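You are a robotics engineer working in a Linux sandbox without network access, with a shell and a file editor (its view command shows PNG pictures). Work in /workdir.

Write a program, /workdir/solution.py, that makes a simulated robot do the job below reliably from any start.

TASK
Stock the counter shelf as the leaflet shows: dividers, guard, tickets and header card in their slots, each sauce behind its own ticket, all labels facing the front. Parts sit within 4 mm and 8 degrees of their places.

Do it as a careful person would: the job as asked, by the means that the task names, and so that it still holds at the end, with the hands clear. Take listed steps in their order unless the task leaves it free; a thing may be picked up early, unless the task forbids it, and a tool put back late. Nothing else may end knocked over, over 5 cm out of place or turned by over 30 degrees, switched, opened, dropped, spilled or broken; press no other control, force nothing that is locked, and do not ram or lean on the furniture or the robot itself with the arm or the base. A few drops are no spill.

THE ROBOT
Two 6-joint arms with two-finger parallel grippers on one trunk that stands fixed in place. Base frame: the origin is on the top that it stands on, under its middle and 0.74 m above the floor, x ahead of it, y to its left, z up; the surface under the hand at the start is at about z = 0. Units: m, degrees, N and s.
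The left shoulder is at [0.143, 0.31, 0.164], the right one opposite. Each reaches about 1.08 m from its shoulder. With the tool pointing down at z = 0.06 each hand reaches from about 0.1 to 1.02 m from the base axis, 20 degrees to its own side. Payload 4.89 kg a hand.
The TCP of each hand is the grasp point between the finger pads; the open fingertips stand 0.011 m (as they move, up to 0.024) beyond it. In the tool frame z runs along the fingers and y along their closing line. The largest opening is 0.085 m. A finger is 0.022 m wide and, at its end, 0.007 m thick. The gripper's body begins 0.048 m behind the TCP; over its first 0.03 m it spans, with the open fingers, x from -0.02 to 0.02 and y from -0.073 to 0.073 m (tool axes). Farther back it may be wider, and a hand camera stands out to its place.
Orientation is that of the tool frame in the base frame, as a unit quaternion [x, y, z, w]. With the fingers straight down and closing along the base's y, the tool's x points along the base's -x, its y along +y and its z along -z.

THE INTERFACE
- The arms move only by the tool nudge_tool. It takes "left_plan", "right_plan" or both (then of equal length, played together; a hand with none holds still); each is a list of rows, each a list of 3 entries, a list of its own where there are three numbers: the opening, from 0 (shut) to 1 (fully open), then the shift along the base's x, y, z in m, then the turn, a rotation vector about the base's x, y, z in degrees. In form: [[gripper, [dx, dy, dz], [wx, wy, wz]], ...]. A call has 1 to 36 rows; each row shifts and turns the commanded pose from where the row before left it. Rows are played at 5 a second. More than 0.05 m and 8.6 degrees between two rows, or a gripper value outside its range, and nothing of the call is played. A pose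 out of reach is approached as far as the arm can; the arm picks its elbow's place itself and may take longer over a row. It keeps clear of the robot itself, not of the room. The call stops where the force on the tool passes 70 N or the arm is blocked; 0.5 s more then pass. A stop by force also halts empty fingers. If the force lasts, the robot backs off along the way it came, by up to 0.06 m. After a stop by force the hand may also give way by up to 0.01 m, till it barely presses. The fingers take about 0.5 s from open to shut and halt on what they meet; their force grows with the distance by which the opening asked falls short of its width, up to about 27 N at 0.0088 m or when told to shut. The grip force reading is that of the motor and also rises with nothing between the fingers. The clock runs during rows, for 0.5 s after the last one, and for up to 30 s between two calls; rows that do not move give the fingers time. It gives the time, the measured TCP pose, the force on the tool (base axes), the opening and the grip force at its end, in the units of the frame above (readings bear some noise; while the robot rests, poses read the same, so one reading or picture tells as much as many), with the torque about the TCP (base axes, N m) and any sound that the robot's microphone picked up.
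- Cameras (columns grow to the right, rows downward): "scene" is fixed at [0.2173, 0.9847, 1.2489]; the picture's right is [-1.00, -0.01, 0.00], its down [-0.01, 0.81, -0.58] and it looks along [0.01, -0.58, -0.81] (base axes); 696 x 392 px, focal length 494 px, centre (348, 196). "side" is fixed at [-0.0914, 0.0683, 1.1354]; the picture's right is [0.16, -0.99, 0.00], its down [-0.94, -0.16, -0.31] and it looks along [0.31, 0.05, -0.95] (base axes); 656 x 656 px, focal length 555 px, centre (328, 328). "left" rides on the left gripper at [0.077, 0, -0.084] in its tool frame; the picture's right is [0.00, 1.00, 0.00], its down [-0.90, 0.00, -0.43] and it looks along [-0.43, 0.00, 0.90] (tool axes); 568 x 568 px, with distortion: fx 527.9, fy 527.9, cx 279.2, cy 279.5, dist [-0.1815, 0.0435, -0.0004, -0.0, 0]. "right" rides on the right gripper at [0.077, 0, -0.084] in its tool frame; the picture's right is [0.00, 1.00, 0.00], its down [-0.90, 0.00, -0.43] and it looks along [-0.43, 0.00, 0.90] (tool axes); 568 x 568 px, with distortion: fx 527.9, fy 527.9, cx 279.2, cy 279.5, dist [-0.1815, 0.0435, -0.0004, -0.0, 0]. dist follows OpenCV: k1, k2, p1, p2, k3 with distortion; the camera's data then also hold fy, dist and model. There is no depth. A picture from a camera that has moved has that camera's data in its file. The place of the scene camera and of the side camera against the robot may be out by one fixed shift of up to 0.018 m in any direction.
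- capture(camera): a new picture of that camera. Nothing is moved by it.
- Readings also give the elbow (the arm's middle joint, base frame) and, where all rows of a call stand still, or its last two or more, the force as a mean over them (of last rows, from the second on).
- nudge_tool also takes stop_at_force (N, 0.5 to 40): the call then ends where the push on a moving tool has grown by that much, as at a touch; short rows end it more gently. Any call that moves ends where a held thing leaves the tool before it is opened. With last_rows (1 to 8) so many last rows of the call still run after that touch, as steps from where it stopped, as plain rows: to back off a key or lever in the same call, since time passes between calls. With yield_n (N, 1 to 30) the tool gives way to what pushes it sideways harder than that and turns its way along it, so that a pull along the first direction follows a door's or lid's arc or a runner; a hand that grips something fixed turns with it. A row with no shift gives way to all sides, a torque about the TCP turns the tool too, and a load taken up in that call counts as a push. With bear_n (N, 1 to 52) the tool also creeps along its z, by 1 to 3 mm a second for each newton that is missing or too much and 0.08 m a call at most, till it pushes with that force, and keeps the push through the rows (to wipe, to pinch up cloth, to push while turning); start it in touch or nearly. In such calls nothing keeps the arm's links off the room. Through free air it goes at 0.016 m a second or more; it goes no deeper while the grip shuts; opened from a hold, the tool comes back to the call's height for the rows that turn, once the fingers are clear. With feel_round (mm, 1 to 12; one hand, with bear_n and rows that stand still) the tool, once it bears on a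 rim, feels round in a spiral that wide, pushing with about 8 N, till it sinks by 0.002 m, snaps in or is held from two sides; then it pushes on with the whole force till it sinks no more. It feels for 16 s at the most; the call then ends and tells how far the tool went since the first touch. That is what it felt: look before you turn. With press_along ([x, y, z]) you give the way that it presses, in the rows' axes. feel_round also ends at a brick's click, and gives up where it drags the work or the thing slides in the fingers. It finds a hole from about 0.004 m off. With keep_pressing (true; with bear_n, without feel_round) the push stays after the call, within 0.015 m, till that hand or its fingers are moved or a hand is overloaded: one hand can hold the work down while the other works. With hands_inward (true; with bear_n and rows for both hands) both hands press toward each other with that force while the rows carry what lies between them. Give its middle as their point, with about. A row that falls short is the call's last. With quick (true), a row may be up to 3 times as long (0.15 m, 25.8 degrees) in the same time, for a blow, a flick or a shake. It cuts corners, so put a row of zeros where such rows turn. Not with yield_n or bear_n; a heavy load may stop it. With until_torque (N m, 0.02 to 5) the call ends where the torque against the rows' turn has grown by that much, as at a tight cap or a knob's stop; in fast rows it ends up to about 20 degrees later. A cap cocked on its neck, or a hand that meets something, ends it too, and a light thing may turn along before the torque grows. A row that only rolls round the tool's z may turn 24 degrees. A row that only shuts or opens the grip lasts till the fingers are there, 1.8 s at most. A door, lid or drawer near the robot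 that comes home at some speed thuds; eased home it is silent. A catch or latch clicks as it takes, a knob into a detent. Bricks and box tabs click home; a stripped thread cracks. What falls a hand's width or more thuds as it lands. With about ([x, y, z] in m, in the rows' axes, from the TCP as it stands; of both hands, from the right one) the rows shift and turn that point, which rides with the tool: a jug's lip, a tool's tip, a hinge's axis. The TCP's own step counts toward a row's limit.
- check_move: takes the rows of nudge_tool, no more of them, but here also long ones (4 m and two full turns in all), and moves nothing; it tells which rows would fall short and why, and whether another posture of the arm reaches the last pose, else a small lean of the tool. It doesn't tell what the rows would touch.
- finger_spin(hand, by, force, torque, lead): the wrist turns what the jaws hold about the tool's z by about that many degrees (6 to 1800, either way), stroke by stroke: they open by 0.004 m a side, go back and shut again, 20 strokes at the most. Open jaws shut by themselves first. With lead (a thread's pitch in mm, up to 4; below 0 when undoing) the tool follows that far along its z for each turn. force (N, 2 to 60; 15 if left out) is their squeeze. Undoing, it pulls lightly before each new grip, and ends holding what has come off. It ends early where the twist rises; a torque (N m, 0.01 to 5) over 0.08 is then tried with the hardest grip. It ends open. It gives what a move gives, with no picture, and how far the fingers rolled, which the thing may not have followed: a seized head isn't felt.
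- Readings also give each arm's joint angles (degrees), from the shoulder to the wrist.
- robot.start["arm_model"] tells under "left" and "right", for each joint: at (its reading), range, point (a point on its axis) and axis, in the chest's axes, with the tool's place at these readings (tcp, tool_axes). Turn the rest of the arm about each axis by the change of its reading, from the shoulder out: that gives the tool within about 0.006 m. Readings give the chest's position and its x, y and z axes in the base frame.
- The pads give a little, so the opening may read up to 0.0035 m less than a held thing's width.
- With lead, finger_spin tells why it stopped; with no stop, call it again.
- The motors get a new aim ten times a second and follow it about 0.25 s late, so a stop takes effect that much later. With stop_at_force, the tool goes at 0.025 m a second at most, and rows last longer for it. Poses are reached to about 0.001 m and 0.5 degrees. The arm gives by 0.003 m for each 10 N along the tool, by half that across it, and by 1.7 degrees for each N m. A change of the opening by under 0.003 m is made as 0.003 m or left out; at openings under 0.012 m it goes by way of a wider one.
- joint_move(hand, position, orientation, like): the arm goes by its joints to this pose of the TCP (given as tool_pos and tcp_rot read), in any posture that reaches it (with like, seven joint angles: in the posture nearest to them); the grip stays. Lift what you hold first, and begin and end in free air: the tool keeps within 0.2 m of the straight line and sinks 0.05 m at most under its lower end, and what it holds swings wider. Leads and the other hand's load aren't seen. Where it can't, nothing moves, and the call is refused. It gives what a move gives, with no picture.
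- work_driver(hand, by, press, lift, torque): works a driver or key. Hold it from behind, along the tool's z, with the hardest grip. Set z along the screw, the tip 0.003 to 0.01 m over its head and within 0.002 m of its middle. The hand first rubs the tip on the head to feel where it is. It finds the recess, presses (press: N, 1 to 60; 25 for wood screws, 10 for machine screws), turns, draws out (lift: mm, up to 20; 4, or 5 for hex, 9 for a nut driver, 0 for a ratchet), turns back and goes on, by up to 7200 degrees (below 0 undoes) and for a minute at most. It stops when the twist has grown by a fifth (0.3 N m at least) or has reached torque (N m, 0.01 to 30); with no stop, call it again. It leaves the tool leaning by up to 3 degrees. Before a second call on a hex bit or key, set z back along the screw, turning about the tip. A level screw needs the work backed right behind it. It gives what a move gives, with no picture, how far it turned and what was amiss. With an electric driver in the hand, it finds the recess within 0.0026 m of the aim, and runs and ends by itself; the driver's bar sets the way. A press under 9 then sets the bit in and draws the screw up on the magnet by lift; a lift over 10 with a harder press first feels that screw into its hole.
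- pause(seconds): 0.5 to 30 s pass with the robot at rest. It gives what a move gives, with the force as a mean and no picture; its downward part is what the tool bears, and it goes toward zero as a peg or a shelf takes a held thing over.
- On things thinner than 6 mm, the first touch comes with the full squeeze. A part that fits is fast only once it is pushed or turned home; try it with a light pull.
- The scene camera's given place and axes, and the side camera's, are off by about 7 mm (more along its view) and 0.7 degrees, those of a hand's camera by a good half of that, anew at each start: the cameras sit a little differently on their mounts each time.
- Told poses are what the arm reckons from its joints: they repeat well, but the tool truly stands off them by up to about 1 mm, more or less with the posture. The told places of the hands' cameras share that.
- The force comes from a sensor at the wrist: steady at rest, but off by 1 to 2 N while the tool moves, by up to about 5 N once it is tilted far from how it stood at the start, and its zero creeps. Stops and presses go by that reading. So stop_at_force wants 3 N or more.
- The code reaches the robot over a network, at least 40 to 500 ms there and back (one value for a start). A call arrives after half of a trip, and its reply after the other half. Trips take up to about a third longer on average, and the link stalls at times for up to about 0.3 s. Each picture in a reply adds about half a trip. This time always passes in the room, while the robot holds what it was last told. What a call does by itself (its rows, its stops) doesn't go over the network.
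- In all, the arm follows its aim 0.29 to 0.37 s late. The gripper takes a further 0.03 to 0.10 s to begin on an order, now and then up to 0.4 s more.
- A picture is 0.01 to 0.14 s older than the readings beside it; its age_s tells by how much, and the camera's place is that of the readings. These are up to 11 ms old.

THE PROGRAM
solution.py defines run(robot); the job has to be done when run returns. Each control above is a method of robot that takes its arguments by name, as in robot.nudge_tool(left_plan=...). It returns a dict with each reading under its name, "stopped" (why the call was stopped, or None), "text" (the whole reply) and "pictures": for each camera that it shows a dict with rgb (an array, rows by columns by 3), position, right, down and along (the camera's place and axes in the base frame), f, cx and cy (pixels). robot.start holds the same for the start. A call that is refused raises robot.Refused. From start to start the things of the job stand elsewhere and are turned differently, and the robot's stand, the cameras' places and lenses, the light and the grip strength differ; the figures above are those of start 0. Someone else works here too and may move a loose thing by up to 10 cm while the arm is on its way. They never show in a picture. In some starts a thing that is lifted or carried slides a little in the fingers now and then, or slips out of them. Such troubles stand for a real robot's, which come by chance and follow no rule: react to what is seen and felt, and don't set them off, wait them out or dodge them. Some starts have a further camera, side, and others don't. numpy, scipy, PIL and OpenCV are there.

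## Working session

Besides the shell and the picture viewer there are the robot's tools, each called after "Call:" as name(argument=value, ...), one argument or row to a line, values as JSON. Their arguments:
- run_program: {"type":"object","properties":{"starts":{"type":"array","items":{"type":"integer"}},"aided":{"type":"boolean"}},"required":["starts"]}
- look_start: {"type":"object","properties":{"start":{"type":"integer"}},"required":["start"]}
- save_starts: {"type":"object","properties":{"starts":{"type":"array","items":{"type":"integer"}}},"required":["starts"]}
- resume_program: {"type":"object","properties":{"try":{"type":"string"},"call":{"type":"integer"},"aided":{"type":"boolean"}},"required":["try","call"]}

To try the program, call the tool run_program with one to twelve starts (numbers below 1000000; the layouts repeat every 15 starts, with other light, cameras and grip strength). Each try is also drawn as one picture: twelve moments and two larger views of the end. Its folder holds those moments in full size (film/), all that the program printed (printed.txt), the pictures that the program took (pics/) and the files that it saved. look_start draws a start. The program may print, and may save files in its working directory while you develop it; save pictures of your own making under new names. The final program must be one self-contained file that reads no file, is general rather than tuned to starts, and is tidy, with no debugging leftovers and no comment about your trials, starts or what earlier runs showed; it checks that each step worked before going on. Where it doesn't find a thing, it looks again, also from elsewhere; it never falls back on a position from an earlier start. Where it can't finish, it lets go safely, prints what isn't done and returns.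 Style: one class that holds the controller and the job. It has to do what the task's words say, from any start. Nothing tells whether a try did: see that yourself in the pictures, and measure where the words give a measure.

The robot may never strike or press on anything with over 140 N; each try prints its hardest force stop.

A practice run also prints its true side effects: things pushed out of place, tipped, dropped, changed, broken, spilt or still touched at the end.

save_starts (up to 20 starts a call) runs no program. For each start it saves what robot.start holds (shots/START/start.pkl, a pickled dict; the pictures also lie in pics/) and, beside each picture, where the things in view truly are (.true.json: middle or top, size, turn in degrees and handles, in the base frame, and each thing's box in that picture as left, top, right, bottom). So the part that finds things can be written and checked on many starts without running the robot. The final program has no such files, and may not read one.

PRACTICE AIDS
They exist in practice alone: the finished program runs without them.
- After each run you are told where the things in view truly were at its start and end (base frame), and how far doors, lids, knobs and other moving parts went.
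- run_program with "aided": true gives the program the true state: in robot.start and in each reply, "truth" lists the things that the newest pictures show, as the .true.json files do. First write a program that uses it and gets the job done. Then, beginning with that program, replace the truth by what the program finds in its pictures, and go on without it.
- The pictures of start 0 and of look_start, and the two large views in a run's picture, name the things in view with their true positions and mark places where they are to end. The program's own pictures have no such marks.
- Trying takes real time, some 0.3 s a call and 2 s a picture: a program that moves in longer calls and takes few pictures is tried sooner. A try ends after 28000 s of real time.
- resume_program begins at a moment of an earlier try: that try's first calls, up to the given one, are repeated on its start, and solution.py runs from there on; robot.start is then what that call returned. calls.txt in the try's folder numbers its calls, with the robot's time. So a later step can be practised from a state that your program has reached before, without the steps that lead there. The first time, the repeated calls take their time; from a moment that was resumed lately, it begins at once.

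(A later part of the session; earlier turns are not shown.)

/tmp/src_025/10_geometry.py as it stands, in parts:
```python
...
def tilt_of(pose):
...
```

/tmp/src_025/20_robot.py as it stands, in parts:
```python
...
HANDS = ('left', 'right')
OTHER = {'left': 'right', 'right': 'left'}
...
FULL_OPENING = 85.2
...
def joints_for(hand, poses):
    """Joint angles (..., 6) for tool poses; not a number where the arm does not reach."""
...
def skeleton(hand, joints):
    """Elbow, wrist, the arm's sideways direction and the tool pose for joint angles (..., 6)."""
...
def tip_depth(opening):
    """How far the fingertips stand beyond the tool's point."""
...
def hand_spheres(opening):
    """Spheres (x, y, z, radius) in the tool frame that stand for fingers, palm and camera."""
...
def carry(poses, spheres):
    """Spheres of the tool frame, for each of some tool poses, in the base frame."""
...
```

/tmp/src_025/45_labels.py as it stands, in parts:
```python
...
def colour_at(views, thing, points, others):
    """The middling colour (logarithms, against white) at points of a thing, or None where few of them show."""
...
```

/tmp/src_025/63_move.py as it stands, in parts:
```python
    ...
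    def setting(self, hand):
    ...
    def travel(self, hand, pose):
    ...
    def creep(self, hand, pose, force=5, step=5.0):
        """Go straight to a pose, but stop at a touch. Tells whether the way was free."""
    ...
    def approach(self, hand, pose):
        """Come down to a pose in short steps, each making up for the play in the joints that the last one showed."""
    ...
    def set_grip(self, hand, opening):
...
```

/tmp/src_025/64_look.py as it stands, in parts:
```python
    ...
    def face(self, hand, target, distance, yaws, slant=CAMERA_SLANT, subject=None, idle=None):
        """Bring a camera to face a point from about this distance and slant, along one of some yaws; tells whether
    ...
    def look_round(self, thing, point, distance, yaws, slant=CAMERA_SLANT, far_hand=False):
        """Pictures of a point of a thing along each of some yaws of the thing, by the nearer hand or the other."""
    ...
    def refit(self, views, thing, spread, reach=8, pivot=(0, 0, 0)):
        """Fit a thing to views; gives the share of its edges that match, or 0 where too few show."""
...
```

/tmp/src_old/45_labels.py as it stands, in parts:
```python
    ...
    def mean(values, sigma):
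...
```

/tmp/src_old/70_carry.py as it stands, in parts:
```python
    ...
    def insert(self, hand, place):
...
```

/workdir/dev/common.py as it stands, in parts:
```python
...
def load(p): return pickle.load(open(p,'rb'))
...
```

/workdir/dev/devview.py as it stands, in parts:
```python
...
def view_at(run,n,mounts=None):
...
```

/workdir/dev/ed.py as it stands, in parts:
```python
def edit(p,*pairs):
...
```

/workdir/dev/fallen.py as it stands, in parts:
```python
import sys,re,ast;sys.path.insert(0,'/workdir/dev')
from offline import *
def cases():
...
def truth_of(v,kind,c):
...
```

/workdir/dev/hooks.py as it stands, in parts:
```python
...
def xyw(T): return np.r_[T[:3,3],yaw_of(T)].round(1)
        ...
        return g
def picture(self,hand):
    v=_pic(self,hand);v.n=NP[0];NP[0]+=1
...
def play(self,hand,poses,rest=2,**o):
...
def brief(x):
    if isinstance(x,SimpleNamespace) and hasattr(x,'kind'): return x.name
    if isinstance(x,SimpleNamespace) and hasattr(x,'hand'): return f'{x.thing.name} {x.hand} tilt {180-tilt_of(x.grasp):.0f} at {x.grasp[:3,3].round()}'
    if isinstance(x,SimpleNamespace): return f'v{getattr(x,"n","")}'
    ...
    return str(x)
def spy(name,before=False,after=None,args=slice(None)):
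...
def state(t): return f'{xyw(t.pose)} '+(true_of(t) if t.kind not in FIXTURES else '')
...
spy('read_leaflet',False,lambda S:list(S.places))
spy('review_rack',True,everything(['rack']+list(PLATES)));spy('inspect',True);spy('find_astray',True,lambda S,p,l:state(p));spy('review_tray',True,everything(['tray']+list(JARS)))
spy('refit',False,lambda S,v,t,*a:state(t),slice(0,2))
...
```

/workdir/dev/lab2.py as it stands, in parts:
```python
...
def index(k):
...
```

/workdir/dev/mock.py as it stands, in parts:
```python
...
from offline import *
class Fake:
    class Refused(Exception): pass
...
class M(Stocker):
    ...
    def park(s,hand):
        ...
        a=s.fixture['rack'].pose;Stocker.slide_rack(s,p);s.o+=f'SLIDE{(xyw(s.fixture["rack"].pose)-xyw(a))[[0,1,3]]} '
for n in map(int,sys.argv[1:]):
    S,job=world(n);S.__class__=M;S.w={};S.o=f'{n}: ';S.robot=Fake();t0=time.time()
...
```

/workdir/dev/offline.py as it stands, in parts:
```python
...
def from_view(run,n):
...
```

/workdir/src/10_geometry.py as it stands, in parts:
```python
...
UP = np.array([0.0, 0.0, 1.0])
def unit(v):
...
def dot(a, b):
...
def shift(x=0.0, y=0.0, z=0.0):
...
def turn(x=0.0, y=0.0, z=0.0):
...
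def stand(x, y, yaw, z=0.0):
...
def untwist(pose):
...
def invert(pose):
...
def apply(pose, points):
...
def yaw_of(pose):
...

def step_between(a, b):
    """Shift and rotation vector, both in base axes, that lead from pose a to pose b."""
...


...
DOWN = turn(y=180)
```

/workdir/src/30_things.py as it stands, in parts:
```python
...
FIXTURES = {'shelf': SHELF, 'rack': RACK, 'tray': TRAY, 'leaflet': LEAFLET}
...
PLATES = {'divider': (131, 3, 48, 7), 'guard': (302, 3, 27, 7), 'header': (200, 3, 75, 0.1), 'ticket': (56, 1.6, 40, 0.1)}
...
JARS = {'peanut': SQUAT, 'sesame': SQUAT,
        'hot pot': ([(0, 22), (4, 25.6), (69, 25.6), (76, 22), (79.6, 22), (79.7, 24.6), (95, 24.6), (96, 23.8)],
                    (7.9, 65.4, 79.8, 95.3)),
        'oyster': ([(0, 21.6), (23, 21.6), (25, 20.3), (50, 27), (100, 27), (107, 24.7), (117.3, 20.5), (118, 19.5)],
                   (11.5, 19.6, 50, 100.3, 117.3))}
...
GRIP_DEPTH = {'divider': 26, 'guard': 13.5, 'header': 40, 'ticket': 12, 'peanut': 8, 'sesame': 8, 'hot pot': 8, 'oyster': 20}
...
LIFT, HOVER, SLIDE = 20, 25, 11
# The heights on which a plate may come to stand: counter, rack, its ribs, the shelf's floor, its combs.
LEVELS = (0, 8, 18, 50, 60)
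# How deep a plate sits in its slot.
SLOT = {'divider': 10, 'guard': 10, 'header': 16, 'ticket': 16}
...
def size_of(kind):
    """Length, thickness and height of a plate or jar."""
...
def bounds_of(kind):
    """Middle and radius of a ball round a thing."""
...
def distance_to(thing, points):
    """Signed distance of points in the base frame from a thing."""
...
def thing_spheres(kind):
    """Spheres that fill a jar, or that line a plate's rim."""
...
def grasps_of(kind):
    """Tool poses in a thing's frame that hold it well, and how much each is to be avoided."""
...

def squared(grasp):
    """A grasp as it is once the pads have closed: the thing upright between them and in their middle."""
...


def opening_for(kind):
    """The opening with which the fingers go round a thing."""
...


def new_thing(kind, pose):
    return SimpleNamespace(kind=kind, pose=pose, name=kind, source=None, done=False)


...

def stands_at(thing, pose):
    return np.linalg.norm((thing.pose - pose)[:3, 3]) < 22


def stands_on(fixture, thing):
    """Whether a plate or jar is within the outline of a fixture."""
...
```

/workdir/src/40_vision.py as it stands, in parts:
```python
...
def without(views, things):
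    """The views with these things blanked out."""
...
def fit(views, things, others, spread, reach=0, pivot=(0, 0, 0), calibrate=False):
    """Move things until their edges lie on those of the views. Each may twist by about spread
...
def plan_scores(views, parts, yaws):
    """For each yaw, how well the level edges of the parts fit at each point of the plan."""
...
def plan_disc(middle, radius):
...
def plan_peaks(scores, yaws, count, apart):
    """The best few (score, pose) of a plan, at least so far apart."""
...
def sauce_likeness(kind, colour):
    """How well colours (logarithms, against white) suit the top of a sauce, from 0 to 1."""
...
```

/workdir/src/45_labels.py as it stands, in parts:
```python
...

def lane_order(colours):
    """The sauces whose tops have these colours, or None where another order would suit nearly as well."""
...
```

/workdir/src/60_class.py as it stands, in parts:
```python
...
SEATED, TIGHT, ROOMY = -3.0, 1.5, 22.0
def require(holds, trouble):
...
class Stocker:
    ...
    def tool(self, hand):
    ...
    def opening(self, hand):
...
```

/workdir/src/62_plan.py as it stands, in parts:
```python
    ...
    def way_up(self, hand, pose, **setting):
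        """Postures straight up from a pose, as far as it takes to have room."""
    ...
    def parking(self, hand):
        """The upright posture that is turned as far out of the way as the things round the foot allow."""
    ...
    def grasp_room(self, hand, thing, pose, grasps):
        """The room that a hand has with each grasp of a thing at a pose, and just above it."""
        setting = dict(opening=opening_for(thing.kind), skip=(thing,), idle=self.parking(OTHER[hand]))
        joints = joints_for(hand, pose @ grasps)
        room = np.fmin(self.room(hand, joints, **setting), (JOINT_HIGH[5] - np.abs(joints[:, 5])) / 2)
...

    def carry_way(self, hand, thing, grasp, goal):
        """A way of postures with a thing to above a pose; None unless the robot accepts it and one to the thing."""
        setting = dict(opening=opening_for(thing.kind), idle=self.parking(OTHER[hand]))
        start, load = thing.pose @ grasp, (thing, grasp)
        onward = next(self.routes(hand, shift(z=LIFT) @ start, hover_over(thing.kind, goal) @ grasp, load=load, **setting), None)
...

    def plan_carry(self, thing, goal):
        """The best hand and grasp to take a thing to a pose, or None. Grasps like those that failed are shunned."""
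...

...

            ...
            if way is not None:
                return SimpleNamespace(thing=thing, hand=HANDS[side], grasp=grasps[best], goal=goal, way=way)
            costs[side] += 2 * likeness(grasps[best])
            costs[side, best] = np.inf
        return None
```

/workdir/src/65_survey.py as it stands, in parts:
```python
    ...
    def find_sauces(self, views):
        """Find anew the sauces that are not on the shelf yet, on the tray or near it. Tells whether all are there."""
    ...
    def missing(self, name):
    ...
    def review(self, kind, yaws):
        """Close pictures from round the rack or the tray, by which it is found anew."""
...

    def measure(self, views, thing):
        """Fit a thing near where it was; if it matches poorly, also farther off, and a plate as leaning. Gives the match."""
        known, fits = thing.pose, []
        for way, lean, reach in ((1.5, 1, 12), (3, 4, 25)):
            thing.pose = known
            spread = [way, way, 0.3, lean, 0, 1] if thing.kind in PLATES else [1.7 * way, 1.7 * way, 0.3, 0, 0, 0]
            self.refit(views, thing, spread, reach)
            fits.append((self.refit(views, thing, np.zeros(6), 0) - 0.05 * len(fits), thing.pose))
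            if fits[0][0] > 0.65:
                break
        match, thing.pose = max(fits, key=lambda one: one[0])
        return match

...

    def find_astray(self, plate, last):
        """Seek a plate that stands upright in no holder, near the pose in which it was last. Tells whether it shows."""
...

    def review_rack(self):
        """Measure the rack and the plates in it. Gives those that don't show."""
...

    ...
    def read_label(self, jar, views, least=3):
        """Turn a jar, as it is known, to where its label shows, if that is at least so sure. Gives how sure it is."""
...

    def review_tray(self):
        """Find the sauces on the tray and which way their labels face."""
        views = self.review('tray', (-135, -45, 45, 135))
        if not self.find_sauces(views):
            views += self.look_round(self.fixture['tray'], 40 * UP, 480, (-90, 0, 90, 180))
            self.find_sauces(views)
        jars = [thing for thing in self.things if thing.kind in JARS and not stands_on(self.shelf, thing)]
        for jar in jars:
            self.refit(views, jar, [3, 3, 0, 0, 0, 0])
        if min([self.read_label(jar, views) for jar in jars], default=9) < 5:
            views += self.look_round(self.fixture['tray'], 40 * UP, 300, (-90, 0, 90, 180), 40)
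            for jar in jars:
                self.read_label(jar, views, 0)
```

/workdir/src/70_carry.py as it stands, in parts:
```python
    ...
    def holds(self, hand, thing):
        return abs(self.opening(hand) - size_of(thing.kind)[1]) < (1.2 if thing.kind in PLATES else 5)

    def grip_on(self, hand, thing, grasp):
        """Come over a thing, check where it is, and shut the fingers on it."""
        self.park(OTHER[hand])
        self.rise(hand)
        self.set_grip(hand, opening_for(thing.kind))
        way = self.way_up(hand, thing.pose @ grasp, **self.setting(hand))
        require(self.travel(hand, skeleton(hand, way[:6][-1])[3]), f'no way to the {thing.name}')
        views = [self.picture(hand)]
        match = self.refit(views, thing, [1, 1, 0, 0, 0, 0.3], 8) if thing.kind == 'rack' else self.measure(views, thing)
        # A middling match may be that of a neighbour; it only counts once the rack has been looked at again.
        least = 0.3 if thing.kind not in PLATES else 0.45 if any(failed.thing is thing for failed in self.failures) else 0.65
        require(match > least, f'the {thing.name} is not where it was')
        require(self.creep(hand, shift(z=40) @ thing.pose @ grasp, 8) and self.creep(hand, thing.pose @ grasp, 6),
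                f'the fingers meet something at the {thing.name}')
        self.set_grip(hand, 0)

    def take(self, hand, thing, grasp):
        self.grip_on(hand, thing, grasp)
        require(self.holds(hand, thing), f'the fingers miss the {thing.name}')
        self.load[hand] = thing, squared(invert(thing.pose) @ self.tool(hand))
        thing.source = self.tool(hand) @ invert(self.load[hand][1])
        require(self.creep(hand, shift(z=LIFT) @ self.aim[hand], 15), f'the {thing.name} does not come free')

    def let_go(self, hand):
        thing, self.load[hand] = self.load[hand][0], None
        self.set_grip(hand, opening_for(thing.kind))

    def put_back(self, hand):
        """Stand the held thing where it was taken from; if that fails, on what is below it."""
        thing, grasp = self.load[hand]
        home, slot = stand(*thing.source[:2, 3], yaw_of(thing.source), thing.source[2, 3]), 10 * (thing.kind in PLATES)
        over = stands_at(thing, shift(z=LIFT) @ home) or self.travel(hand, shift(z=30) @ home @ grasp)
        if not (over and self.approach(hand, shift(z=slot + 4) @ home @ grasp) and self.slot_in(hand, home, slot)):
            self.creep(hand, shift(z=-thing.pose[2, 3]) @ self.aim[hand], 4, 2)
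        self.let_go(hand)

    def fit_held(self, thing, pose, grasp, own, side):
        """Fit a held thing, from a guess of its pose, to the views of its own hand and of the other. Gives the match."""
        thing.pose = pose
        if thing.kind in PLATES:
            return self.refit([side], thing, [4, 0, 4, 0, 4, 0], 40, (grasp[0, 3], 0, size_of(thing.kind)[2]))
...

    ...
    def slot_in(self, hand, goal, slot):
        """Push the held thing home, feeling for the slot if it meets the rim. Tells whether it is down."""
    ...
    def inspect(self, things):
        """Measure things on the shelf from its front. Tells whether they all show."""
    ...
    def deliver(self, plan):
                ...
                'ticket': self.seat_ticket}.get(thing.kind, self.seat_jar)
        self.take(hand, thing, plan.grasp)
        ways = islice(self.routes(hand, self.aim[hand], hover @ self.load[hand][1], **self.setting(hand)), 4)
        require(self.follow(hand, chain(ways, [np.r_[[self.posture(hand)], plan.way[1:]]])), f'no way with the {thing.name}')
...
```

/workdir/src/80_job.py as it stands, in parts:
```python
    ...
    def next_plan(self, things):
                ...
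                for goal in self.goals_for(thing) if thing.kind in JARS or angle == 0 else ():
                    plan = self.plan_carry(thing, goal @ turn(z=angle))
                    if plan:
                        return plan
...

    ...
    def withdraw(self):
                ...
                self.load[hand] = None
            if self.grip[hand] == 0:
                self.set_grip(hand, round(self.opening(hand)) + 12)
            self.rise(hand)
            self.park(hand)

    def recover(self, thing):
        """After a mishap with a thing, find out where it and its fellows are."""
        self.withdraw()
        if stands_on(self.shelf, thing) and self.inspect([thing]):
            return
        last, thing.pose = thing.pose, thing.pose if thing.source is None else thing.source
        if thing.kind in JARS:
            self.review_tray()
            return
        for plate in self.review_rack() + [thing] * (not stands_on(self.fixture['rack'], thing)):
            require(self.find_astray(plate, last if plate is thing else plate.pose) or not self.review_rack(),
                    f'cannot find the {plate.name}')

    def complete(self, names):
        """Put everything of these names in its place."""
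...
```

View /tmp/m.png

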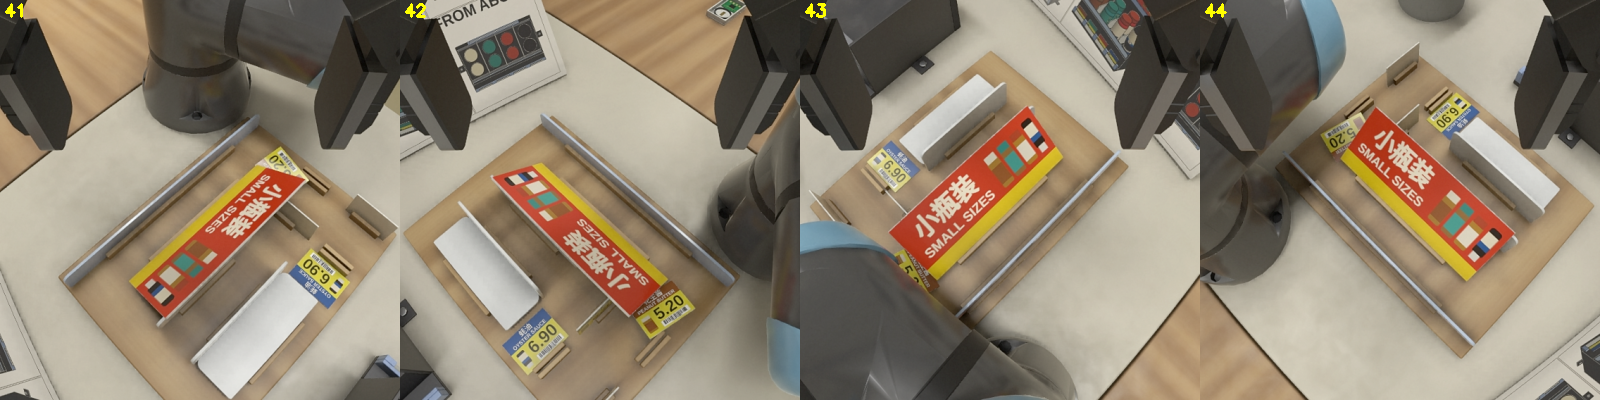

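```bash
cd /workdir; rm -rf /tmp/src_028; cp -r src /tmp/src_028; cat > /tmp/e1.py <<'E'
import sys;sys.path.insert(0,'/workdir/dev')
from ed import edit
edit('10_geometry.py',
("def step_between(a, b):", '''def upright(pose):
    return pose[2, 2] > 0.9


def step_between(a, b):'''))
edit('30_things.py',
(("# The heights on which a plate may come to stand","# How deep a plate sits"),
'''# How far apart the hands wait when one is to take a thing over from the other.
APART = 140
# The tilts in which a dropped thing may come to rest, each with the heights of what may bear it:
# the counter, the rack, its ribs, the shelf's floor and its combs.
PLATE_RESTS = {0: (0, 8, 18, 50, 60), 28: (8, 18), 55: (8, 18), 75: (0, 8, 18), 90: (0, 8, 18, 50)}
JAR_RESTS = {0: (2, 50), 70: (2,), 90: (2, 50)}
'''),
("def squared(grasp):", '''def pinches_of(kind):
    """Tool poses in a fallen thing's frame that take it from the side and leave its top free for the other hand."""
    length, thickness, height = size_of(kind)
    if kind in JARS:
        spots = [stand(0, 0, yaw, height - GRIP_DEPTH[kind] - 36) @ turn(x=90 + tilt) @ turn(z=roll) @ shift(z=4)
                 for yaw, tilt, roll in product(range(0, 360, 15), (-24, -12, 0, 12, 24), (90, -90))]
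    else:
        offsets, rolls = ((0,), (90, -90)) if kind == 'ticket' else (np.linspace(14 - length / 2, length / 2 - 14, 11), (0, 180))
        spots = [stand(offset, 0, yaw, height / 2) @ turn(x=90) @ turn(z=roll) @ shift(z=thickness / 2 - 3)
                 for offset, yaw, roll in product(offsets, (0, 180), rolls)]
    return np.array(spots) @ shift(z=-tip_depth(width_in(kind, spots[0])))


def is_pinch(grasp):
    return abs(grasp[2, 2]) < 0.55


def width_in(kind, grasp):
    """How wide a plate or jar is between the fingers."""
    return size_of(kind)[np.abs(grasp[:3, 1]).argmax()]


def hands_apart(kind, pinch, grasps):
    """The gap between a hand that pinches a thing and one that takes it over with each of some grasps."""
    giver = carry(pinch, hand_spheres(opening_for(kind, pinch)))
    taker = carry(grasps, hand_spheres(opening_for(kind)))[:, :, None]
    return (np.linalg.norm(taker[..., :3] - giver[:, :3], axis=-1) - taker[..., 3] - giver[:, 3]).min((1, 2))


def squared(grasp):'''),
(("def opening_for(kind):","def new_thing"),'''def opening_for(kind, grasp=DOWN):
    """The opening with which the fingers go round a thing."""
    if kind in PLATES:
        return round(width_in(kind, grasp)) + 8 if is_pinch(grasp) else 14
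    return 25 if kind == 'rack' else round(size_of(kind)[1]) + 12


def resting(kind, tilt, level):
    """The pose of a thing that is tipped over by an angle and bears on a level, with its middle over the origin."""
    _, thickness, height = size_of(kind)
    rise = (height * np.cos(np.radians(tilt)) + thickness * np.sin(np.radians(tilt))) / 2
    return shift(z=level + rise) @ turn(x=tilt) @ shift(z=-height / 2)


'''),
("def stands_at(thing, pose):",'''def sinks_into(thing, others):
    """Whether a thing would lie partly within the counter or one of some others."""
    spheres = carry(thing.pose, thing_spheres(thing.kind))
    gaps = [spheres[:, 2]] + [distance_to(other, spheres[:, :3]) for other in others if other is not thing]
    return (np.min(gaps, 0) - spheres[:, 3]).min() < (-5 if thing.kind in JARS else -2.8)


def stands_at(thing, pose):'''))
edit('45_labels.py',
("def lane_order(colours):",'''def semblance(views, thing, others):
    """How much the colour of a jar's top, or of the foot of a card that lies face up, speaks for its pose: -1 to 1."""
    length, _, height = size_of(thing.kind)
    if thing.kind in JARS:
        colour = colour_at(views, thing, list(product((-4, 0, 4), (-4, 0, 4), [height - 7])), others)
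        return 0 if colour is None else 2 * sauce_likeness(thing.kind, colour) - 1
    if thing.kind not in ('ticket', 'header') or thing.pose[2, 1] > -0.5:
        return 0
    colour = colour_at(views, thing, list(product(length * np.array([-0.47, -0.21, 0.47]), [0], range(3, 12, 2))), others)
    return 0 if colour is None else np.clip(3 * (colour[:2].min() - colour[2] - 0.7), -1, 1)


def lane_order(colours):'''))
edit('62_plan.py',
("        setting = dict(opening=opening_for(thing.kind), skip=(thing,), idle=self.parking(OTHER[hand]))\n",
 "        setting = dict(opening=opening_for(thing.kind, *grasps[:1]), skip=(thing,), idle=self.parking(OTHER[hand]))\n"),
("        setting = dict(opening=opening_for(thing.kind), idle=self.parking(OTHER[hand]))\n",
 "        setting = dict(opening=opening_for(thing.kind, grasp), idle=self.parking(OTHER[hand]))\n"),
("goal=goal, way=way)","goal=goal, way=way, pinch=None)"),
(("            costs[side, best] = np.inf\n",None),'''            costs[side, best] = np.inf
        return None

    def meetings(self, giver, thing, pinch, grasp):
        """Poses in free air, the lowest first, in which a thing may pass from a pinch to the other hand's grasp."""
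        taker, down = OTHER[giver], unit(pinch[:3, 2] + grasp[:3, 2])
        lean = turn(*unit(np.cross(UP, down)) * np.degrees(np.arccos(-down[2]))) @ shift(*-pinch[:3, 3])
        places = product((200, 280, 360), (560, 440, 320), (0, -150, 150), range(0, 360, 30))
        poses = np.array([stand(x, y, yaw, z) @ lean for z, x, y, yaw in places])
        near = {giver: joints_for(giver, poses @ pinch), taker: joints_for(taker, poses @ grasp)}
        back = {giver: joints_for(giver, poses @ pinch @ shift(z=-APART)), taker: joints_for(taker, poses @ shift(z=APART) @ grasp)}
        room = [self.room(hand, near[hand], FULL_OPENING, (thing, hold), idle=self.parking(OTHER[hand]), high=True)
                for hand, hold in ((giver, pinch), (taker, grasp))]
        for k in np.flatnonzero(np.min(room, 0) > ROOMY):
            if all(self.room(hand, back[hand][[k]], FULL_OPENING, idle=near[OTHER[hand]][k])[0] > ROOMY for hand in HANDS):
                yield poses[k]

    def plan_hand_over(self, thing, goal):
        """A plan by which one hand pinches a fallen thing up and the other takes it on to a pose, or None."""
        pinches, (grasps, costs), options = pinches_of(thing.kind), grasps_of(thing.kind), []
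        for giver, hand in permutations(HANDS):
            room = self.grasp_room(hand, thing, goal, grasps)
            usable, base = grasps[room > TIGHT], (costs + 30 / np.maximum(room, TIGHT))[room > TIGHT]
            for pinch, room in zip(pinches, self.grasp_room(giver, thing, thing.pose, pinches)):
                if room > TIGHT and len(usable):
                    apart = hands_apart(thing.kind, pinch, usable)
                    cost = np.where(apart > 6, base + 60 / np.maximum(apart, 6), np.inf) + 15 / room
                    cost += 20 * (thing.pose @ pinch)[2, 2] + abs(pinch[0, 3]) / 30 * (thing.kind in PLATES)
                    cost += sum(2 + 3 * np.allclose(failed.pinch, pinch) for failed in self.failures
                                if failed.thing is thing and failed.hand == hand and failed.pinch is not None)
                    options += [(cost.min(), hand, pinch, usable[cost.argmin()])] * bool(np.isfinite(cost.min()))
        fallen = thing.pose
        for _, hand, pinch, grasp in sorted(options, key=lambda option: option[0])[:10]:
            for meeting in islice(self.meetings(OTHER[hand], thing, pinch, grasp), 0, 12, 4):
                thing.pose = meeting
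                way = self.carry_way(hand, thing, grasp, goal)
                thing.pose = fallen
                if way is not None and self.carry_way(OTHER[hand], thing, pinch, meeting) is not None:
                    return SimpleNamespace(thing=thing, hand=hand, grasp=grasp, goal=goal, way=way, pinch=pinch, meeting=meeting)
        return None
'''))
edit('65_survey.py',
(("    def measure(self, views, thing):","            fits.append((self.refit(views, thing, np.zeros(6), 0) - 0.05"),
'''    def measure(self, views, thing):
        """Fit a thing near where it was; if it matches poorly, also farther off, and a plate as leaning. Gives the match."""
        known, fits = thing.pose, []
        for way, lean, reach in ((1.5, 1, 12), (3, 4, 25)):
            thing.pose = known
            if not upright(known):
                self.refit(views, thing, [way, way, way, lean, 1.5, 0.5], reach, bounds_of(thing.kind)[0])
            elif thing.kind in PLATES:
                self.refit(views, thing, [way, way, 0.3, lean, 0, 1], reach)
            else:
                self.refit(views, thing, [1.7 * way, 1.7 * way, 0.3, 0, 0, 0], reach)
'''),
(("    def find_astray(self, plate, last):","    def review_rack"),'''    def rest_poses(self, views, thing, region):
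        """Poses, each with its match, in which a dropped thing may have come to rest within a region of the plan."""
        bare = without(views, [other for other in self.things if other.kind not in FIXTURES and other is not thing])
        for tilt, levels in (JAR_RESTS if thing.kind in JARS else PLATE_RESTS).items():
            yaws = np.arange(0, 360 if tilt else 1 if thing.kind in JARS else 180, 3.0)
            for rest in (resting(thing.kind, tilt, level) for level in levels):
                for _, pose in plan_peaks(plan_scores(bare, [(thing.kind, rest)], yaws) * region, yaws, 3, 20):
                    thing.pose = pose @ rest
                    for spread, reach in (([5, 3, 3, 8, 1.5, 1], 20), ([1.5, 1.5, 1.5, 2, 1, 1], 8)):
                        (count, match), = fit(views, [thing], self.things, spread, reach, bounds_of(thing.kind)[0])
                    if not sinks_into(thing, self.things):
                        yield match * min(count / 200, 1), thing.pose

    def orient(self, views, thing, last):
        """Decide which way round a dropped thing is: by its corners, by its colours, and as it was last. Gives the match."""
        middle, found, fits = bounds_of(thing.kind)[0], thing.pose, []
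        for flip in (turn(), turn(x=180), turn(y=180), turn(z=180)):
            thing.pose = found @ shift(*middle) @ flip @ shift(*-middle)
            match = self.refit(views, thing, [0.5] * 6, 0, middle) + 0.1 * semblance(views, thing, self.things)
            if thing.pose[2, 2] > -0.7:
                fits.append((match + 0.01 * dot(thing.pose[:3, 0], last[:3, 0]), thing.pose))
        match, thing.pose = max(fits, key=lambda one: one[0])
        return match

    def find_astray(self, thing, last):
        """Seek a dropped thing, upright or fallen, round the pose in which it was last. Tells whether it shows."""
        known, spot = thing.pose, new_thing(thing.kind, stand(*last[:2, 3], yaw_of(last)))
        thing.source = known if thing.source is None else thing.source
        for distance, radius in ((380, 150), (580, 330)):
            views = self.look_round(spot, 40 * UP, distance, (-135, -45, 45, 135))
            fits = sorted(self.rest_poses(views, thing, plan_disc(last[:3, 3], radius)), key=lambda one: -one[0])
            oriented = []
            for _, thing.pose in fits[:4]:
                oriented.append((self.orient(views, thing, last), thing.pose))
            match, thing.pose = max(oriented, key=lambda one: one[0], default=(0, known))
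            if match > 0.66:
                return True
            thing.pose = known
        return False

'''))
E
python3 /tmp/e1.py; cat > dev/fallen2.py <<'E'
from fallen import *
C=list(cases());found={}
for k in map(int,sys.argv[1:]):
    run,name,ns,last=C[k];t0=time.time()
    V=[view_at(run,n) for n in ns];things=V[-1].state['things'];plate=[t for t in things if t.name==name and t.source is not None][0]
    for t in things:
        if t is not plate and t.source is not None and (run,t.name) in found: t.pose=found[run,t.name]
    S,_=from_view(run,ns[-1]);S.things=things;S.fixture={t.kind:t for t in things if t.kind in FIXTURES}
    S.look_round=lambda *a:V;_o=S.orient;L=[]
    def orient(v,t,l):
        m=_o(v,t,l);L.append((m,t.pose,semblance(v,t,things)));return m
    S.orient=orient
    ok=S.find_astray(plate,stand(last[0],last[1],last[3],last[2]));found[run,name]=plate.pose
    print(k,run,name,ok,round(time.time()-t0),'s');seen=[]
    for m,P,se in sorted(L,key=lambda l:-l[0]):
        c=apply(P,bounds_of(plate.kind)[0]);T=truth_of(V[-1],plate.kind,c)
        if any(np.linalg.norm(c-s)<3 for s in seen): continue
        seen.append(c)
        print(f'   {m:.2f} colour {se:.2f}: {c.round(1)} tilt {tilt_of(P):.0f} yaw {np.degrees(np.arctan2(P[1,0],P[0,0])):.0f} top {P[:3,2].round(1)} off {np.linalg.norm(c-1000*np.array(T["centre"])):.1f} true tilt {T["tilt"]} yaw {T["yaw"]} away {(c-last[:3])[:2].round()}',flush=True)
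E
cd dev; (python3 fallen2.py 0 1 2 3 4 5 6 7 8 9 10 > /tmp/fa.txt 2>&1 &); timeout 570 python3 fallen2.py 11 12 13 14 15 16 17 18 19 20 > /tmp/fb.txt 2>&1; cat /tmp/fa.txt /tmp/fb.txt
```

```text
0 027_start12 sesame ticket True 48 s
   0.99 colour 0.00: [ 253.9 -360.5    9.8] tilt 91 yaw -110 top [-0.9  0.3 -0. ] off 2.0 true tilt 90 yaw -110.0 away [-26.  17.]
1 027_start12 hot pot ticket True 44 s
   0.90 colour 0.00: [ 210.8 -276.2    7.7] tilt 106 yaw -105 top [-0.9  0.3 -0.3] off 2.4 true tilt 106 yaw -106.0 away [-26.   8.]
2 027_start12 divider True 53 s
   0.93 colour 0.00: [ 407.9 -345.8   21. ] tilt 91 yaw -15 top [ 0.3  1.  -0. ] off 2.1 true tilt 90 yaw -15.0 away [ 7. 23.]
3 027_start12 header True 56 s
   0.87 colour 0.00: [ 322.3 -485.9   33.6] tilt 68 yaw -15 top [-0.2 -0.9  0.4] off 2.0 true tilt 69 yaw -15.0 away [-10. -35.]
   0.62 colour 0.00: [ 323.1 -484.2   39.3] tilt 79 yaw -15 top [-0.3 -0.9  0.2] off 6.4 true tilt 69 yaw -15.0 away [ -9. -33.]
4 027_start14 sesame ticket True 53 s
   0.96 colour 0.00: [ 253.1 -335.1   15.1] tilt 107 yaw -64 top [-0.9 -0.4 -0.3] off 0.9 true tilt 108 yaw -64.0 away [-22. -10.]
5 027_start14 hot pot ticket True 51 s
   0.97 colour 0.38: [ 206.9 -266.9    9.1] tilt 96 yaw -64 top [ 0.9  0.4 -0.1] off 1.1 true tilt 90 yaw -63.0 away [19. 11.]
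   0.73 colour 0.00: [ 179.  -271.8    6.8] tilt 94 yaw -69 top [-0.9 -0.4 -0.1] off 28.3 true tilt 90 yaw -63.0 away [-9.  6.]
6 027_start14 divider True 64 s
   0.89 colour 0.00: [ 391.8 -301.2   16.9] tilt 109 yaw 25 top [ 0.4 -0.9 -0.3] off 1.2 true tilt 106 yaw 25.0 away [ 11. -23.]
7 027_start2 peanut ticket True 47 s
   1.06 colour 1.00: [  91.  -246.7   15.3] tilt 107 yaw -104 top [ 0.9 -0.2 -0.3] off 1.6 true tilt 107 yaw -104.0 away [ 18. -36.]
8 027_start2 oyster ticket True 47 s
   1.05 colour 1.00: [ 161.1 -134.6    9.3] tilt 90 yaw -91 top [ 1. -0. -0.] off 1.8 true tilt 90 yaw -91.0 away [31. -1.]
   0.73 colour 0.00: [ 149.  -124.7   18.7] tilt 90 yaw -91 top [-1.  0. -0.] off 18.5 true tilt 90 yaw -91.0 away [19.  9.]
   0.67 colour 0.00: [ 152.8 -131.5   25. ] tilt 108 yaw -91 top [-1.   0.  -0.3] off 18.1 true tilt 90 yaw -91.0 away [23.  2.]
9 027_start2 divider True 58 s
   0.89 colour 0.00: [ 251.3 -145.4   20.6] tilt 90 yaw -1 top [-0. -1. -0.] off 2.1 true tilt 90 yaw -1.0 away [ -0. -25.]
11 027_start3 sesame ticket True 49 s
   0.86 colour 0.00: [ 279.5 -242.4   39.8] tilt 0 yaw -106 top [-0. -0.  1.] off 2.1 true tilt 0 yaw -106.0 away [ 2. -0.]
   0.68 colour 0.00: [ 282.3 -125.8   30.4] tilt 1 yaw 164 top [ 0. -0.  1.] off 46.6 true tilt 0 yaw -106.0 away [  5. 116.]
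12 027_start3 hot pot ticket True 41 s
   0.85 colour 0.00: [ 240.2 -151.6   40.2] tilt 0 yaw -105 top [ 0. -0.  1.] off 2.3 true tilt 0 yaw -105.0 away [ 1. -0.]
   0.60 colour 0.00: [ 279.2 -154.2   10.9] tilt 90 yaw -106 top [-1.   0.3 -0. ] off 31.7 true tilt 0 yaw -106.0 away [40. -3.]
   0.59 colour 0.00: [290.1 -84.   81. ] tilt 7 yaw -180 top [ 0.  -0.1  1. ] off 93.4 true tilt 0 yaw -105.0 away [51. 67.]
13 027_start3 divider True 56 s
   0.92 colour 0.00: [ 399.9 -258.6   20.6] tilt 91 yaw -16 top [-0.3 -1.  -0. ] off 1.8 true tilt 90 yaw -16.0 away [ -6. -19.]
14 027_start4 sesame ticket True 47 s
   0.93 colour 0.00: [ 210.8 -223.7   28.2] tilt 5 yaw -100 top [-0.1  0.   1. ] off 0.4 true tilt 5 yaw -100.0 away [ 2. -0.]
   0.60 colour 0.00: [ 200.7 -221.7   29.6] tilt 25 yaw -100 top [ 0.4 -0.1  0.9] off 10.7 true tilt 5 yaw -100.0 away [-8.  2.]
   0.53 colour 0.00: [ 313.6 -229.5   17.3] tilt 85 yaw -10 top [-0.2 -1.   0.1] off 103.3 true tilt 5 yaw -100.0 away [105.  -6.]
15 027_start4 hot pot ticket True 51 s
   1.02 colour 1.00: [ 196.1 -135.3    8.8] tilt 92 yaw -91 top [ 1. -0. -0.] off 0.4 true tilt 90 yaw -91.0 away [27.  2.]
16 027_start4 divider True 63 s
   0.91 colour 0.00: [ 323.7 -250.7   32. ] tilt 0 yaw -10 top [-0.  0.  1.] off 0.4 true tilt 0 yaw -10.0 away [-5. -2.]
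   0.69 colour 0.00: [ 386.6 -162.7    8.5] tilt 87 yaw -10 top [0.2 1.  0.1] off 48.3 true tilt 0 yaw -10.0 away [58. 86.]
17 027_start7 sesame ticket True 46 s
   1.00 colour 0.00: [ 253.4 -430.6    8.8] tilt 91 yaw -104 top [-1.   0.2 -0. ] off 0.9 true tilt 90 yaw -104.0 away [-29.   5.]
18 027_start7 hot pot ticket False 85 s
   0.59 colour 0.00: [ 240.4 -337.6    8.7] tilt 95 yaw -108 top [-0.9  0.3 -0.1] off 28.0 true tilt 20 yaw -104.0 away [5. 6.]
   0.59 colour 0.00: [ 264.2 -168.    78.7] tilt 20 yaw -90 top [-0.3  0.   0.9] off 184.2 true tilt 20 yaw -104.0 away [ 29. 175.]
   0.58 colour 0.00: [ 274.5 -347.1   10.1] tilt 88 yaw -105 top [-1.   0.3  0. ] off 33.0 true tilt 0 yaw -104.0 away [39. -4.]
   0.53 colour 0.00: [ 382.  -361.9   23.1] tilt 95 yaw 165 top [ 0.2  1.  -0.1] off 83.1 true tilt 0 yaw -104.0 away [146. -18.]
   0.52 colour 0.00: [ 252.7 -195.2   62.2] tilt 2 yaw -90 top [ 0. -0.  1.] off 153.4 true tilt 20 yaw -104.0 away [ 17. 148.]
   0.49 colour 0.00: [ 379.5 -416.1   56.8] tilt 97 yaw 165 top [ 0.3  1.  -0.1] off 102.2 true tilt 0 yaw -104.0 away [144. -73.]
   0.49 colour 0.00: [ 254.6 -206.8   32.5] tilt 15 yaw -90 top [-0.3 -0.   1. ] off 139.6 true tilt 20 yaw -104.0 away [ 19. 137.]
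19 027_start7 divider True 58 s
   0.97 colour 0.00: [ 411.7 -400.5   20.9] tilt 90 yaw -15 top [-0.3 -1.   0. ] off 1.5 true tilt 90 yaw -15.0 away [ -7. -23.]
20 027_start7 header True 54 s
   0.87 colour 0.00: [ 326.4 -547.1   33. ] tilt 69 yaw -15 top [-0.2 -0.9  0.4] off 1.5 true tilt 70 yaw -15.0 away [ -8. -29.]
```

```bash
cd /workdir; cat > /tmp/e2.py <<'E'
import sys;sys.path.insert(0,'/workdir/dev')
from ed import edit
edit('30_things.py',
("    return (np.min(gaps, 0) - spheres[:, 3]).min() < (-5 if thing.kind in JARS else -2.8)",
 "    return np.maximum(spheres[:, 3] - np.min(gaps, 0), 0).mean() > (3 if thing.kind in JARS else 1)"))
edit('65_survey.py',
(("    def find_astray(self, thing, last):","    def review_rack"),'''    def find_astray(self, thing, last):
        """Seek a dropped thing, upright or fallen, round the pose in which it was last. Tells whether it shows."""
        spot, fits = new_thing(thing.kind, stand(*last[:2, 3], yaw_of(last))), [(0.62, thing.pose)]
        thing.source = thing.pose if thing.source is None else thing.source
        for distance, radius in ((380, 150), (580, 330)):
            views = self.look_round(spot, 40 * UP, distance, (-135, -45, 45, 135))
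            rests = sorted(self.rest_poses(views, thing, plan_disc(last[:3, 3], radius)), key=lambda one: -one[0])
            fits += [self.orient(views, thing, pose, last) for _, pose in rests[:4]]
            match, thing.pose = max(fits, key=lambda one: one[0])
            if match > 0.78:
                break
        if thing.kind in JARS:
            self.read_label(thing, views, 0)
        return match > fits[0][0]

'''),
(("    def orient(self, views, thing, last):","        for flip in"),'''    def orient(self, views, thing, found, last):
        """Match and pose of a dropped thing, turned the way round that its corners, its colours and its last pose suggest."""
        middle, fits = bounds_of(thing.kind)[0], []
'''),
("""        match, thing.pose = max(fits, key=lambda one: one[0])
        return match

    def find_astray""","""        return max(fits, key=lambda one: one[0])

    def find_astray"""),
(("    def review_tray(self):",None),'''    def review_tray(self):
        """Find the sauces on the tray and which way their labels face. Those that don't show are sought where they were."""
        views = self.review('tray', (-135, -45, 45, 135))
        before = [thing for thing in self.things if thing.kind in JARS and not stands_on(self.shelf, thing)]
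        if not self.find_sauces(views):
            views += self.look_round(self.fixture['tray'], 40 * UP, 480, (-90, 0, 90, 180))
            self.find_sauces(views)
        jars = [thing for thing in self.things if thing.kind in JARS and not stands_on(self.shelf, thing)]
        for jar in jars:
            self.refit(views, jar, [3, 3, 0, 0, 0, 0])
        if min([self.read_label(jar, views) for jar in jars], default=9) < 5:
            views += self.look_round(self.fixture['tray'], 40 * UP, 300, (-90, 0, 90, 180), 40)
            for jar in jars:
                self.read_label(jar, views, 0)
        for jar in before:
            if self.missing(jar.kind) and not any(stands_at(other, jar.pose) for other in jars):
                self.things += [jar] * self.find_astray(jar, jar.pose if jar.last is None else jar.last)
'''))
edit('70_carry.py',
("        return abs(self.opening(hand) - size_of(thing.kind)[1]) < (1.2 if thing.kind in PLATES else 5)",
"""        width = width_in(thing.kind, invert(thing.pose) @ self.tool(hand))
        return abs(self.opening(hand) - width) < (5 if thing.kind in JARS else 1.2 if width < 10 else 2.2)"""),
(("    def grip_on(self, hand, thing, grasp):","    def fit_held"),'''    def grip_on(self, hand, thing, grasp):
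        """Come over a thing, check where it is, and shut the fingers on it."""
        entry = grasp @ shift(z=-40) if is_pinch(grasp) else shift(z=40) @ grasp
        self.park(OTHER[hand])
        self.rise(hand)
        self.set_grip(hand, opening_for(thing.kind, grasp))
        way = self.way_up(hand, thing.pose @ entry, **self.setting(hand))
        require(self.travel(hand, skeleton(hand, way[:3][-1])[3]), f'no way to the {thing.name}')
        views = [self.picture(hand)]
        match = self.refit(views, thing, [1, 1, 0, 0, 0, 0.3], 8) if thing.kind == 'rack' else self.measure(views, thing)
        # A middling match may be that of a neighbour; it only counts once the rack has been looked at again.
        least = 0.3 if thing.kind not in PLATES else 0.45 if any(failed.thing is thing for failed in self.failures) else 0.65
        require(match > least, f'the {thing.name} is not where it was')
        require(self.creep(hand, thing.pose @ entry, 8) and self.creep(hand, thing.pose @ grasp, 6),
                f'the fingers meet something at the {thing.name}')
        if is_pinch(grasp):
            self.pinch(hand, thing, width_in(thing.kind, grasp))
        else:
            self.set_grip(hand, 0)

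    def pinch(self, hand, thing, width):
        """Shut the fingers on a fallen thing, as low down as they go; on a plate just enough, lest they ride over it."""
        if not self.creep(hand, self.aim[hand] @ shift(z=9), 3, 0.7):
            self.play(hand, [self.aim[hand] @ shift(z=tip_depth(self.grip[hand]) - tip_depth(width))])
        self.set_grip(hand, width - 3.5 if thing.kind in PLATES else 0)

    def take(self, hand, thing, grasp):
        self.grip_on(hand, thing, grasp)
        require(self.holds(hand, thing), f'the fingers miss the {thing.name}')
        held = invert(thing.pose) @ self.tool(hand)
        self.load[hand] = thing, held if is_pinch(grasp) else squared(held)
        if is_pinch(grasp) or upright(thing.pose):
            thing.source = self.tool(hand) @ invert(self.load[hand][1])
        require(self.creep(hand, shift(z=LIFT) @ self.aim[hand], 15), f'the {thing.name} does not come free')

    def hand_over(self, plan):
        """Pinch a fallen thing up with one hand and take it over, by its top, with the other."""
        thing, hand, giver, source = plan.thing, plan.hand, OTHER[plan.hand], plan.thing.source
        self.take(giver, thing, plan.pinch)
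        require(self.travel(giver, plan.meeting @ plan.pinch), f'no way with the {thing.name}')
        self.set_grip(hand, opening_for(thing.kind))
        require(self.travel(hand, thing.pose @ shift(z=APART) @ plan.grasp)
                and self.creep(hand, thing.pose @ shift(z=55) @ plan.grasp), f'no way to the {thing.name}')
        self.refit([self.picture(arm) for arm in HANDS], thing, [1.5, 1.5, 1.5, 2, 1, 1], 15, bounds_of(thing.kind)[0])
        require(self.creep(hand, thing.pose @ shift(z=45) @ plan.grasp) and self.creep(hand, thing.pose @ plan.grasp, 4, 3),
                f'the fingers meet something at the {thing.name}')
        self.set_grip(hand, 0)
        require(self.holds(hand, thing), f'the fingers miss the {thing.name}')
        self.load[hand], thing.source = (thing, squared(invert(thing.pose) @ self.tool(hand))), source
        self.let_go(giver)
        self.creep(giver, self.aim[giver] @ shift(z=-APART), 8)
        self.park(giver)

    def let_go(self, hand):
        (thing, grasp), self.load[hand] = self.load[hand], None
        self.set_grip(hand, opening_for(thing.kind, grasp))

    def put_back(self, hand):
        """Put the held thing where it was taken from; if that fails, on what is below it."""
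        thing, grasp = self.load[hand]
        home, slot = stand(*thing.source[:2, 3], yaw_of(thing.source), thing.source[2, 3]), 10 * (thing.kind in PLATES)
        if is_pinch(grasp):
            home, slot = thing.source, 0
        over = stands_at(thing, shift(z=LIFT) @ home) or self.travel(hand, shift(z=30) @ home @ grasp)
        if not (over and self.approach(hand, shift(z=slot + 4) @ home @ grasp) and self.slot_in(hand, home, slot)):
            self.creep(hand, shift(z=-thing.pose[2, 3]) @ self.aim[hand], 4, 2)
        self.let_go(hand)

'''),
("        self.take(hand, thing, plan.grasp)\n","""        if plan.pinch is None:
            self.take(hand, thing, plan.grasp)
        else:
            self.hand_over(plan)
"""))
edit('80_job.py',
("""                    plan = self.plan_carry(thing, goal @ turn(z=angle))
""","""                    plan = (thing.pose[2, 2] > 0.5 and self.plan_carry(thing, goal @ turn(z=angle))
                            or not upright(thing.pose) and self.plan_hand_over(thing, goal @ turn(z=angle)))
"""),
("""            if self.grip[hand] == 0:
                self.set_grip(hand, round(self.opening(hand)) + 12)
""","""            if self.grip[hand] < max(self.opening(hand) - 1, 1):
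                self.set_grip(hand, min(round(self.opening(hand)) + 12, FULL_OPENING))
"""),
(("    def recover(self, thing):","    def complete"),'''    def recover(self, thing):
        """After a mishap with a thing, find out where it and its fellows are."""
        self.withdraw()
        thing.last = thing.pose
        if stands_on(self.shelf, thing) and self.inspect([thing]):
            return
        thing.pose = thing.pose if thing.source is None else thing.source
        if thing.kind in JARS:
            self.review_tray()
            return
        for plate in self.review_rack() + [thing] * (not stands_on(self.fixture['rack'], thing)):
            require(self.find_astray(plate) or not self.review_rack(), f'cannot find the {plate.name}')

'''))
edit('65_survey.py',
("    def find_astray(self, thing, last):","    def find_astray(self, thing):"),
("        spot, fits = new_thing","        last = thing.pose if thing.last is None else thing.last\n        spot, fits = new_thing"),
("self.find_astray(jar, jar.pose if jar.last is None else jar.last)","self.find_astray(jar)"))
edit('30_things.py',
("    return SimpleNamespace(kind=kind, pose=pose, name=kind, source=None, done=False)",
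'''    """A thing, with where it was taken from and where it was last before a mishap."""
    return SimpleNamespace(kind=kind, pose=pose, name=kind, source=None, last=None, done=False)'''))
edit('dev/hooks.py',("spy('find_astray',True,lambda S,p,l:state(p))","spy('find_astray',True,lambda S,p:state(p));spy('hand_over',True);spy('orient',False,lambda *a:'',slice(0,0))"),
("return f'{x.thing.name} {x.hand} tilt","return f'{x.thing.name} {x.hand} {\"\" if x.pinch is None else (untwist(x.pinch).round(),xyw(x.meeting))} tilt"))
E
python3 /tmp/e2.py; cat dev/hooks_fail.py; python3 --version; cat > dev/fallen3.py <<'E'
# offline planning of hand-overs for the plates of run 027, and for jars laid on the tray
from fallen import *
import importlib
src_=open('/workdir/dev/mock.py').read();exec(src_[src_.index('class Fake'):src_.index('for n in map')].replace('def picture','def measure(s,*a): return 1\n    def picture'))
F={0:((253.9,-360.5,8.8),-110,90),1:((210.8,-276.2,6.6),-105,106),2:((407.9,-345.8,20.5),-15,-91),3:((322.3,-485.9,33),-15,68),4:((253.1,-335.1,15),-64,107),5:((206.9,-266.9,8.8),-64,-90),6:((391.8,-301.2,16.5),25,107),7:((91,-246.7,15),-104,-107),8:((161,-134.6,8.8),-91,-90),9:((251.3,-145.4,20.5),-1,90),10:((206,-244,40),-1,-56),13:((399.9,-258.6,20.5),-16,91),15:((196,-135.3,8.8),-91,-90),17:((253.4,-430.6,8.8),-104,90),18:((245,-346,35),-104,-20),19:((411.7,-400.5,20.5),-15,90),20:((326.4,-547.1,33),-15,69)}
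C=list(cases())
for k in map(int,sys.argv[1:]):
    run,name,ns,last=C[k];t0=time.time();S,v=from_view(run,ns[-1]);st=v.state;S.things=st['things'];S.fixture={t.kind:t for t in S.things if t.kind in FIXTURES}
    for t in S.things: t.last=None
    plate=min([t for t in S.things if t.name==name],key=lambda t:np.linalg.norm(t.pose[:3,3]-last[:3]));c,yaw,tilt=F[k]
    plate.pose=stand(c[0],c[1],yaw,c[2])@turn(x=tilt)@shift(z=-size_of(plate.kind)[2]/2)
    S.__class__=M;S.w={};S.o='';S.robot=Fake();S.withdraw()
    if plate.kind=='ticket': S.things=[t for t in S.things if t.kind not in('divider','guard','header')]
    p=S.next_plan([plate])
    if p:
        print(k,name,p.hand,'pinch',None if p.pinch is None else (p.pinch[:3,3].round(),(plate.pose@p.pinch)[:3,2].round(1),xyw(p.meeting)),'grasp',p.grasp[:3,3].round(),round(180-tilt_of(p.grasp)),round(time.time()-t0),'s',end=' ')
        try: S.deliver(p);print('ok',S.o)
        except RuntimeError as e: print('!!',e)
    else: print(k,name,'no plan',[S.grasp_room(h,plate,plate.pose,pinches_of(plate.kind)).max().round(1) for h in HANDS],round(time.time()-t0))
E
cd dev; python3 fallen3.py 0 1 2 3 4 5 6 7 8 9 10 13 15 17 18 19 20
```

```text
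_watch=Stocker.watch;SEEN=set()
def watch(self,hand,goal):
    _watch(self,hand,goal);k=self.load[hand][0].kind
    if k not in SEEN and k not in('sesame','hot pot'):
        SEEN.add(k);raise RuntimeError('made-up trouble with '+k)
Stocker.watch=watch
spy('put_back',False,lambda *a:'')
Python 3.13.15
0 sesame ticket right pinch (array([ 0., 22., 20.]), array([-0.,  0., -1.]), array([560. , 148.4, 170.2,   0. ])) grasp [ 0. -0. 52.] 0 1 s ok ses:r0(272,52,-15) 
1 hot pot ticket right pinch (array([ 0., 22., 20.]), array([ 0.3, -0.1, -1. ]), array([560. ,  -1.6, 170.2,   0. ])) grasp [-0.  0. 52.] 0 1 s ok hot:r0(338,53,-30) 
2 divider no plan [np.float64(-0.4), np.float64(-0.4)] 0
3 header right pinch (array([-86.,  16.,  38.]), array([-0.1, -0.4, -0.9]), array([521.9, 119.9, 161.9, -30. ])) grasp [ 0. -0. 59.] 0 1 s ok hea:r0(359,53,0) 
4 sesame ticket right pinch (array([ 0., 22., 20.]), array([ 0.3,  0.1, -1. ]), array([560. ,  -1.6, 170.2,   0. ])) grasp [-0.  0. 52.] 0 0 s ok ses:r0(272,52,-0) 
5 hot pot ticket right pinch (array([ -0., -22.,  20.]), array([ 0.,  0., -1.]), array([560. , 148.4, 170.2, 180. ])) grasp [-0.  0. 52.] 0 1 s ok hot:r0(272,52,-0) 
6 divider no plan [np.float64(-3.1), np.float64(-7.7)] 0
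7 peanut ticket right pinch (array([ -0., -22.,  20.]), array([-0.3,  0.1, -1. ]), array([560. , 148.4, 170.2, 180. ])) grasp [-0.  0. 52.] 0 1 s ok pea:r0(272,52,-0) 
8 oyster ticket right pinch (array([ -0., -22.,  20.]), array([ 0., -0., -1.]), array([560. , 148.4, 170.2, 180. ])) grasp [-0.  0. 52.] 0 1 s ok oys:r0(338,53,-30) 
9 divider no plan [np.float64(-0.3), np.float64(-0.3)] 0
10 header right pinch None grasp [-46.   0.  61.] 9 0 s ok hea:r9(359,53,-0) 
13 divider no plan [np.float64(1.1), np.float64(1.1)] 0
15 hot pot ticket no plan [np.float64(0.1), np.float64(0.1)] 0
17 sesame ticket right pinch (array([ 0., 22., 20.]), array([-0.,  0., -1.]), array([560. ,  -1.6, 170.2,   0. ])) grasp [-0.  0. 52.] 0 1 s ok ses:r0(338,53,-30) 
18 hot pot ticket right pinch None grasp [-0.  0. 52.] 0 0 s ok hot:r0(338,53,-45) 
19 divider no plan [np.float64(0.3), np.float64(0.4)] 0
20 header right pinch (array([-86.,  16.,  38.]), array([-0.1, -0.3, -0.9]), array([521.9, 119.9, 161.9, -30. ])) grasp [ 0. -0. 59.] 0 1 s ok hea:r0(359,53,-0) 
```

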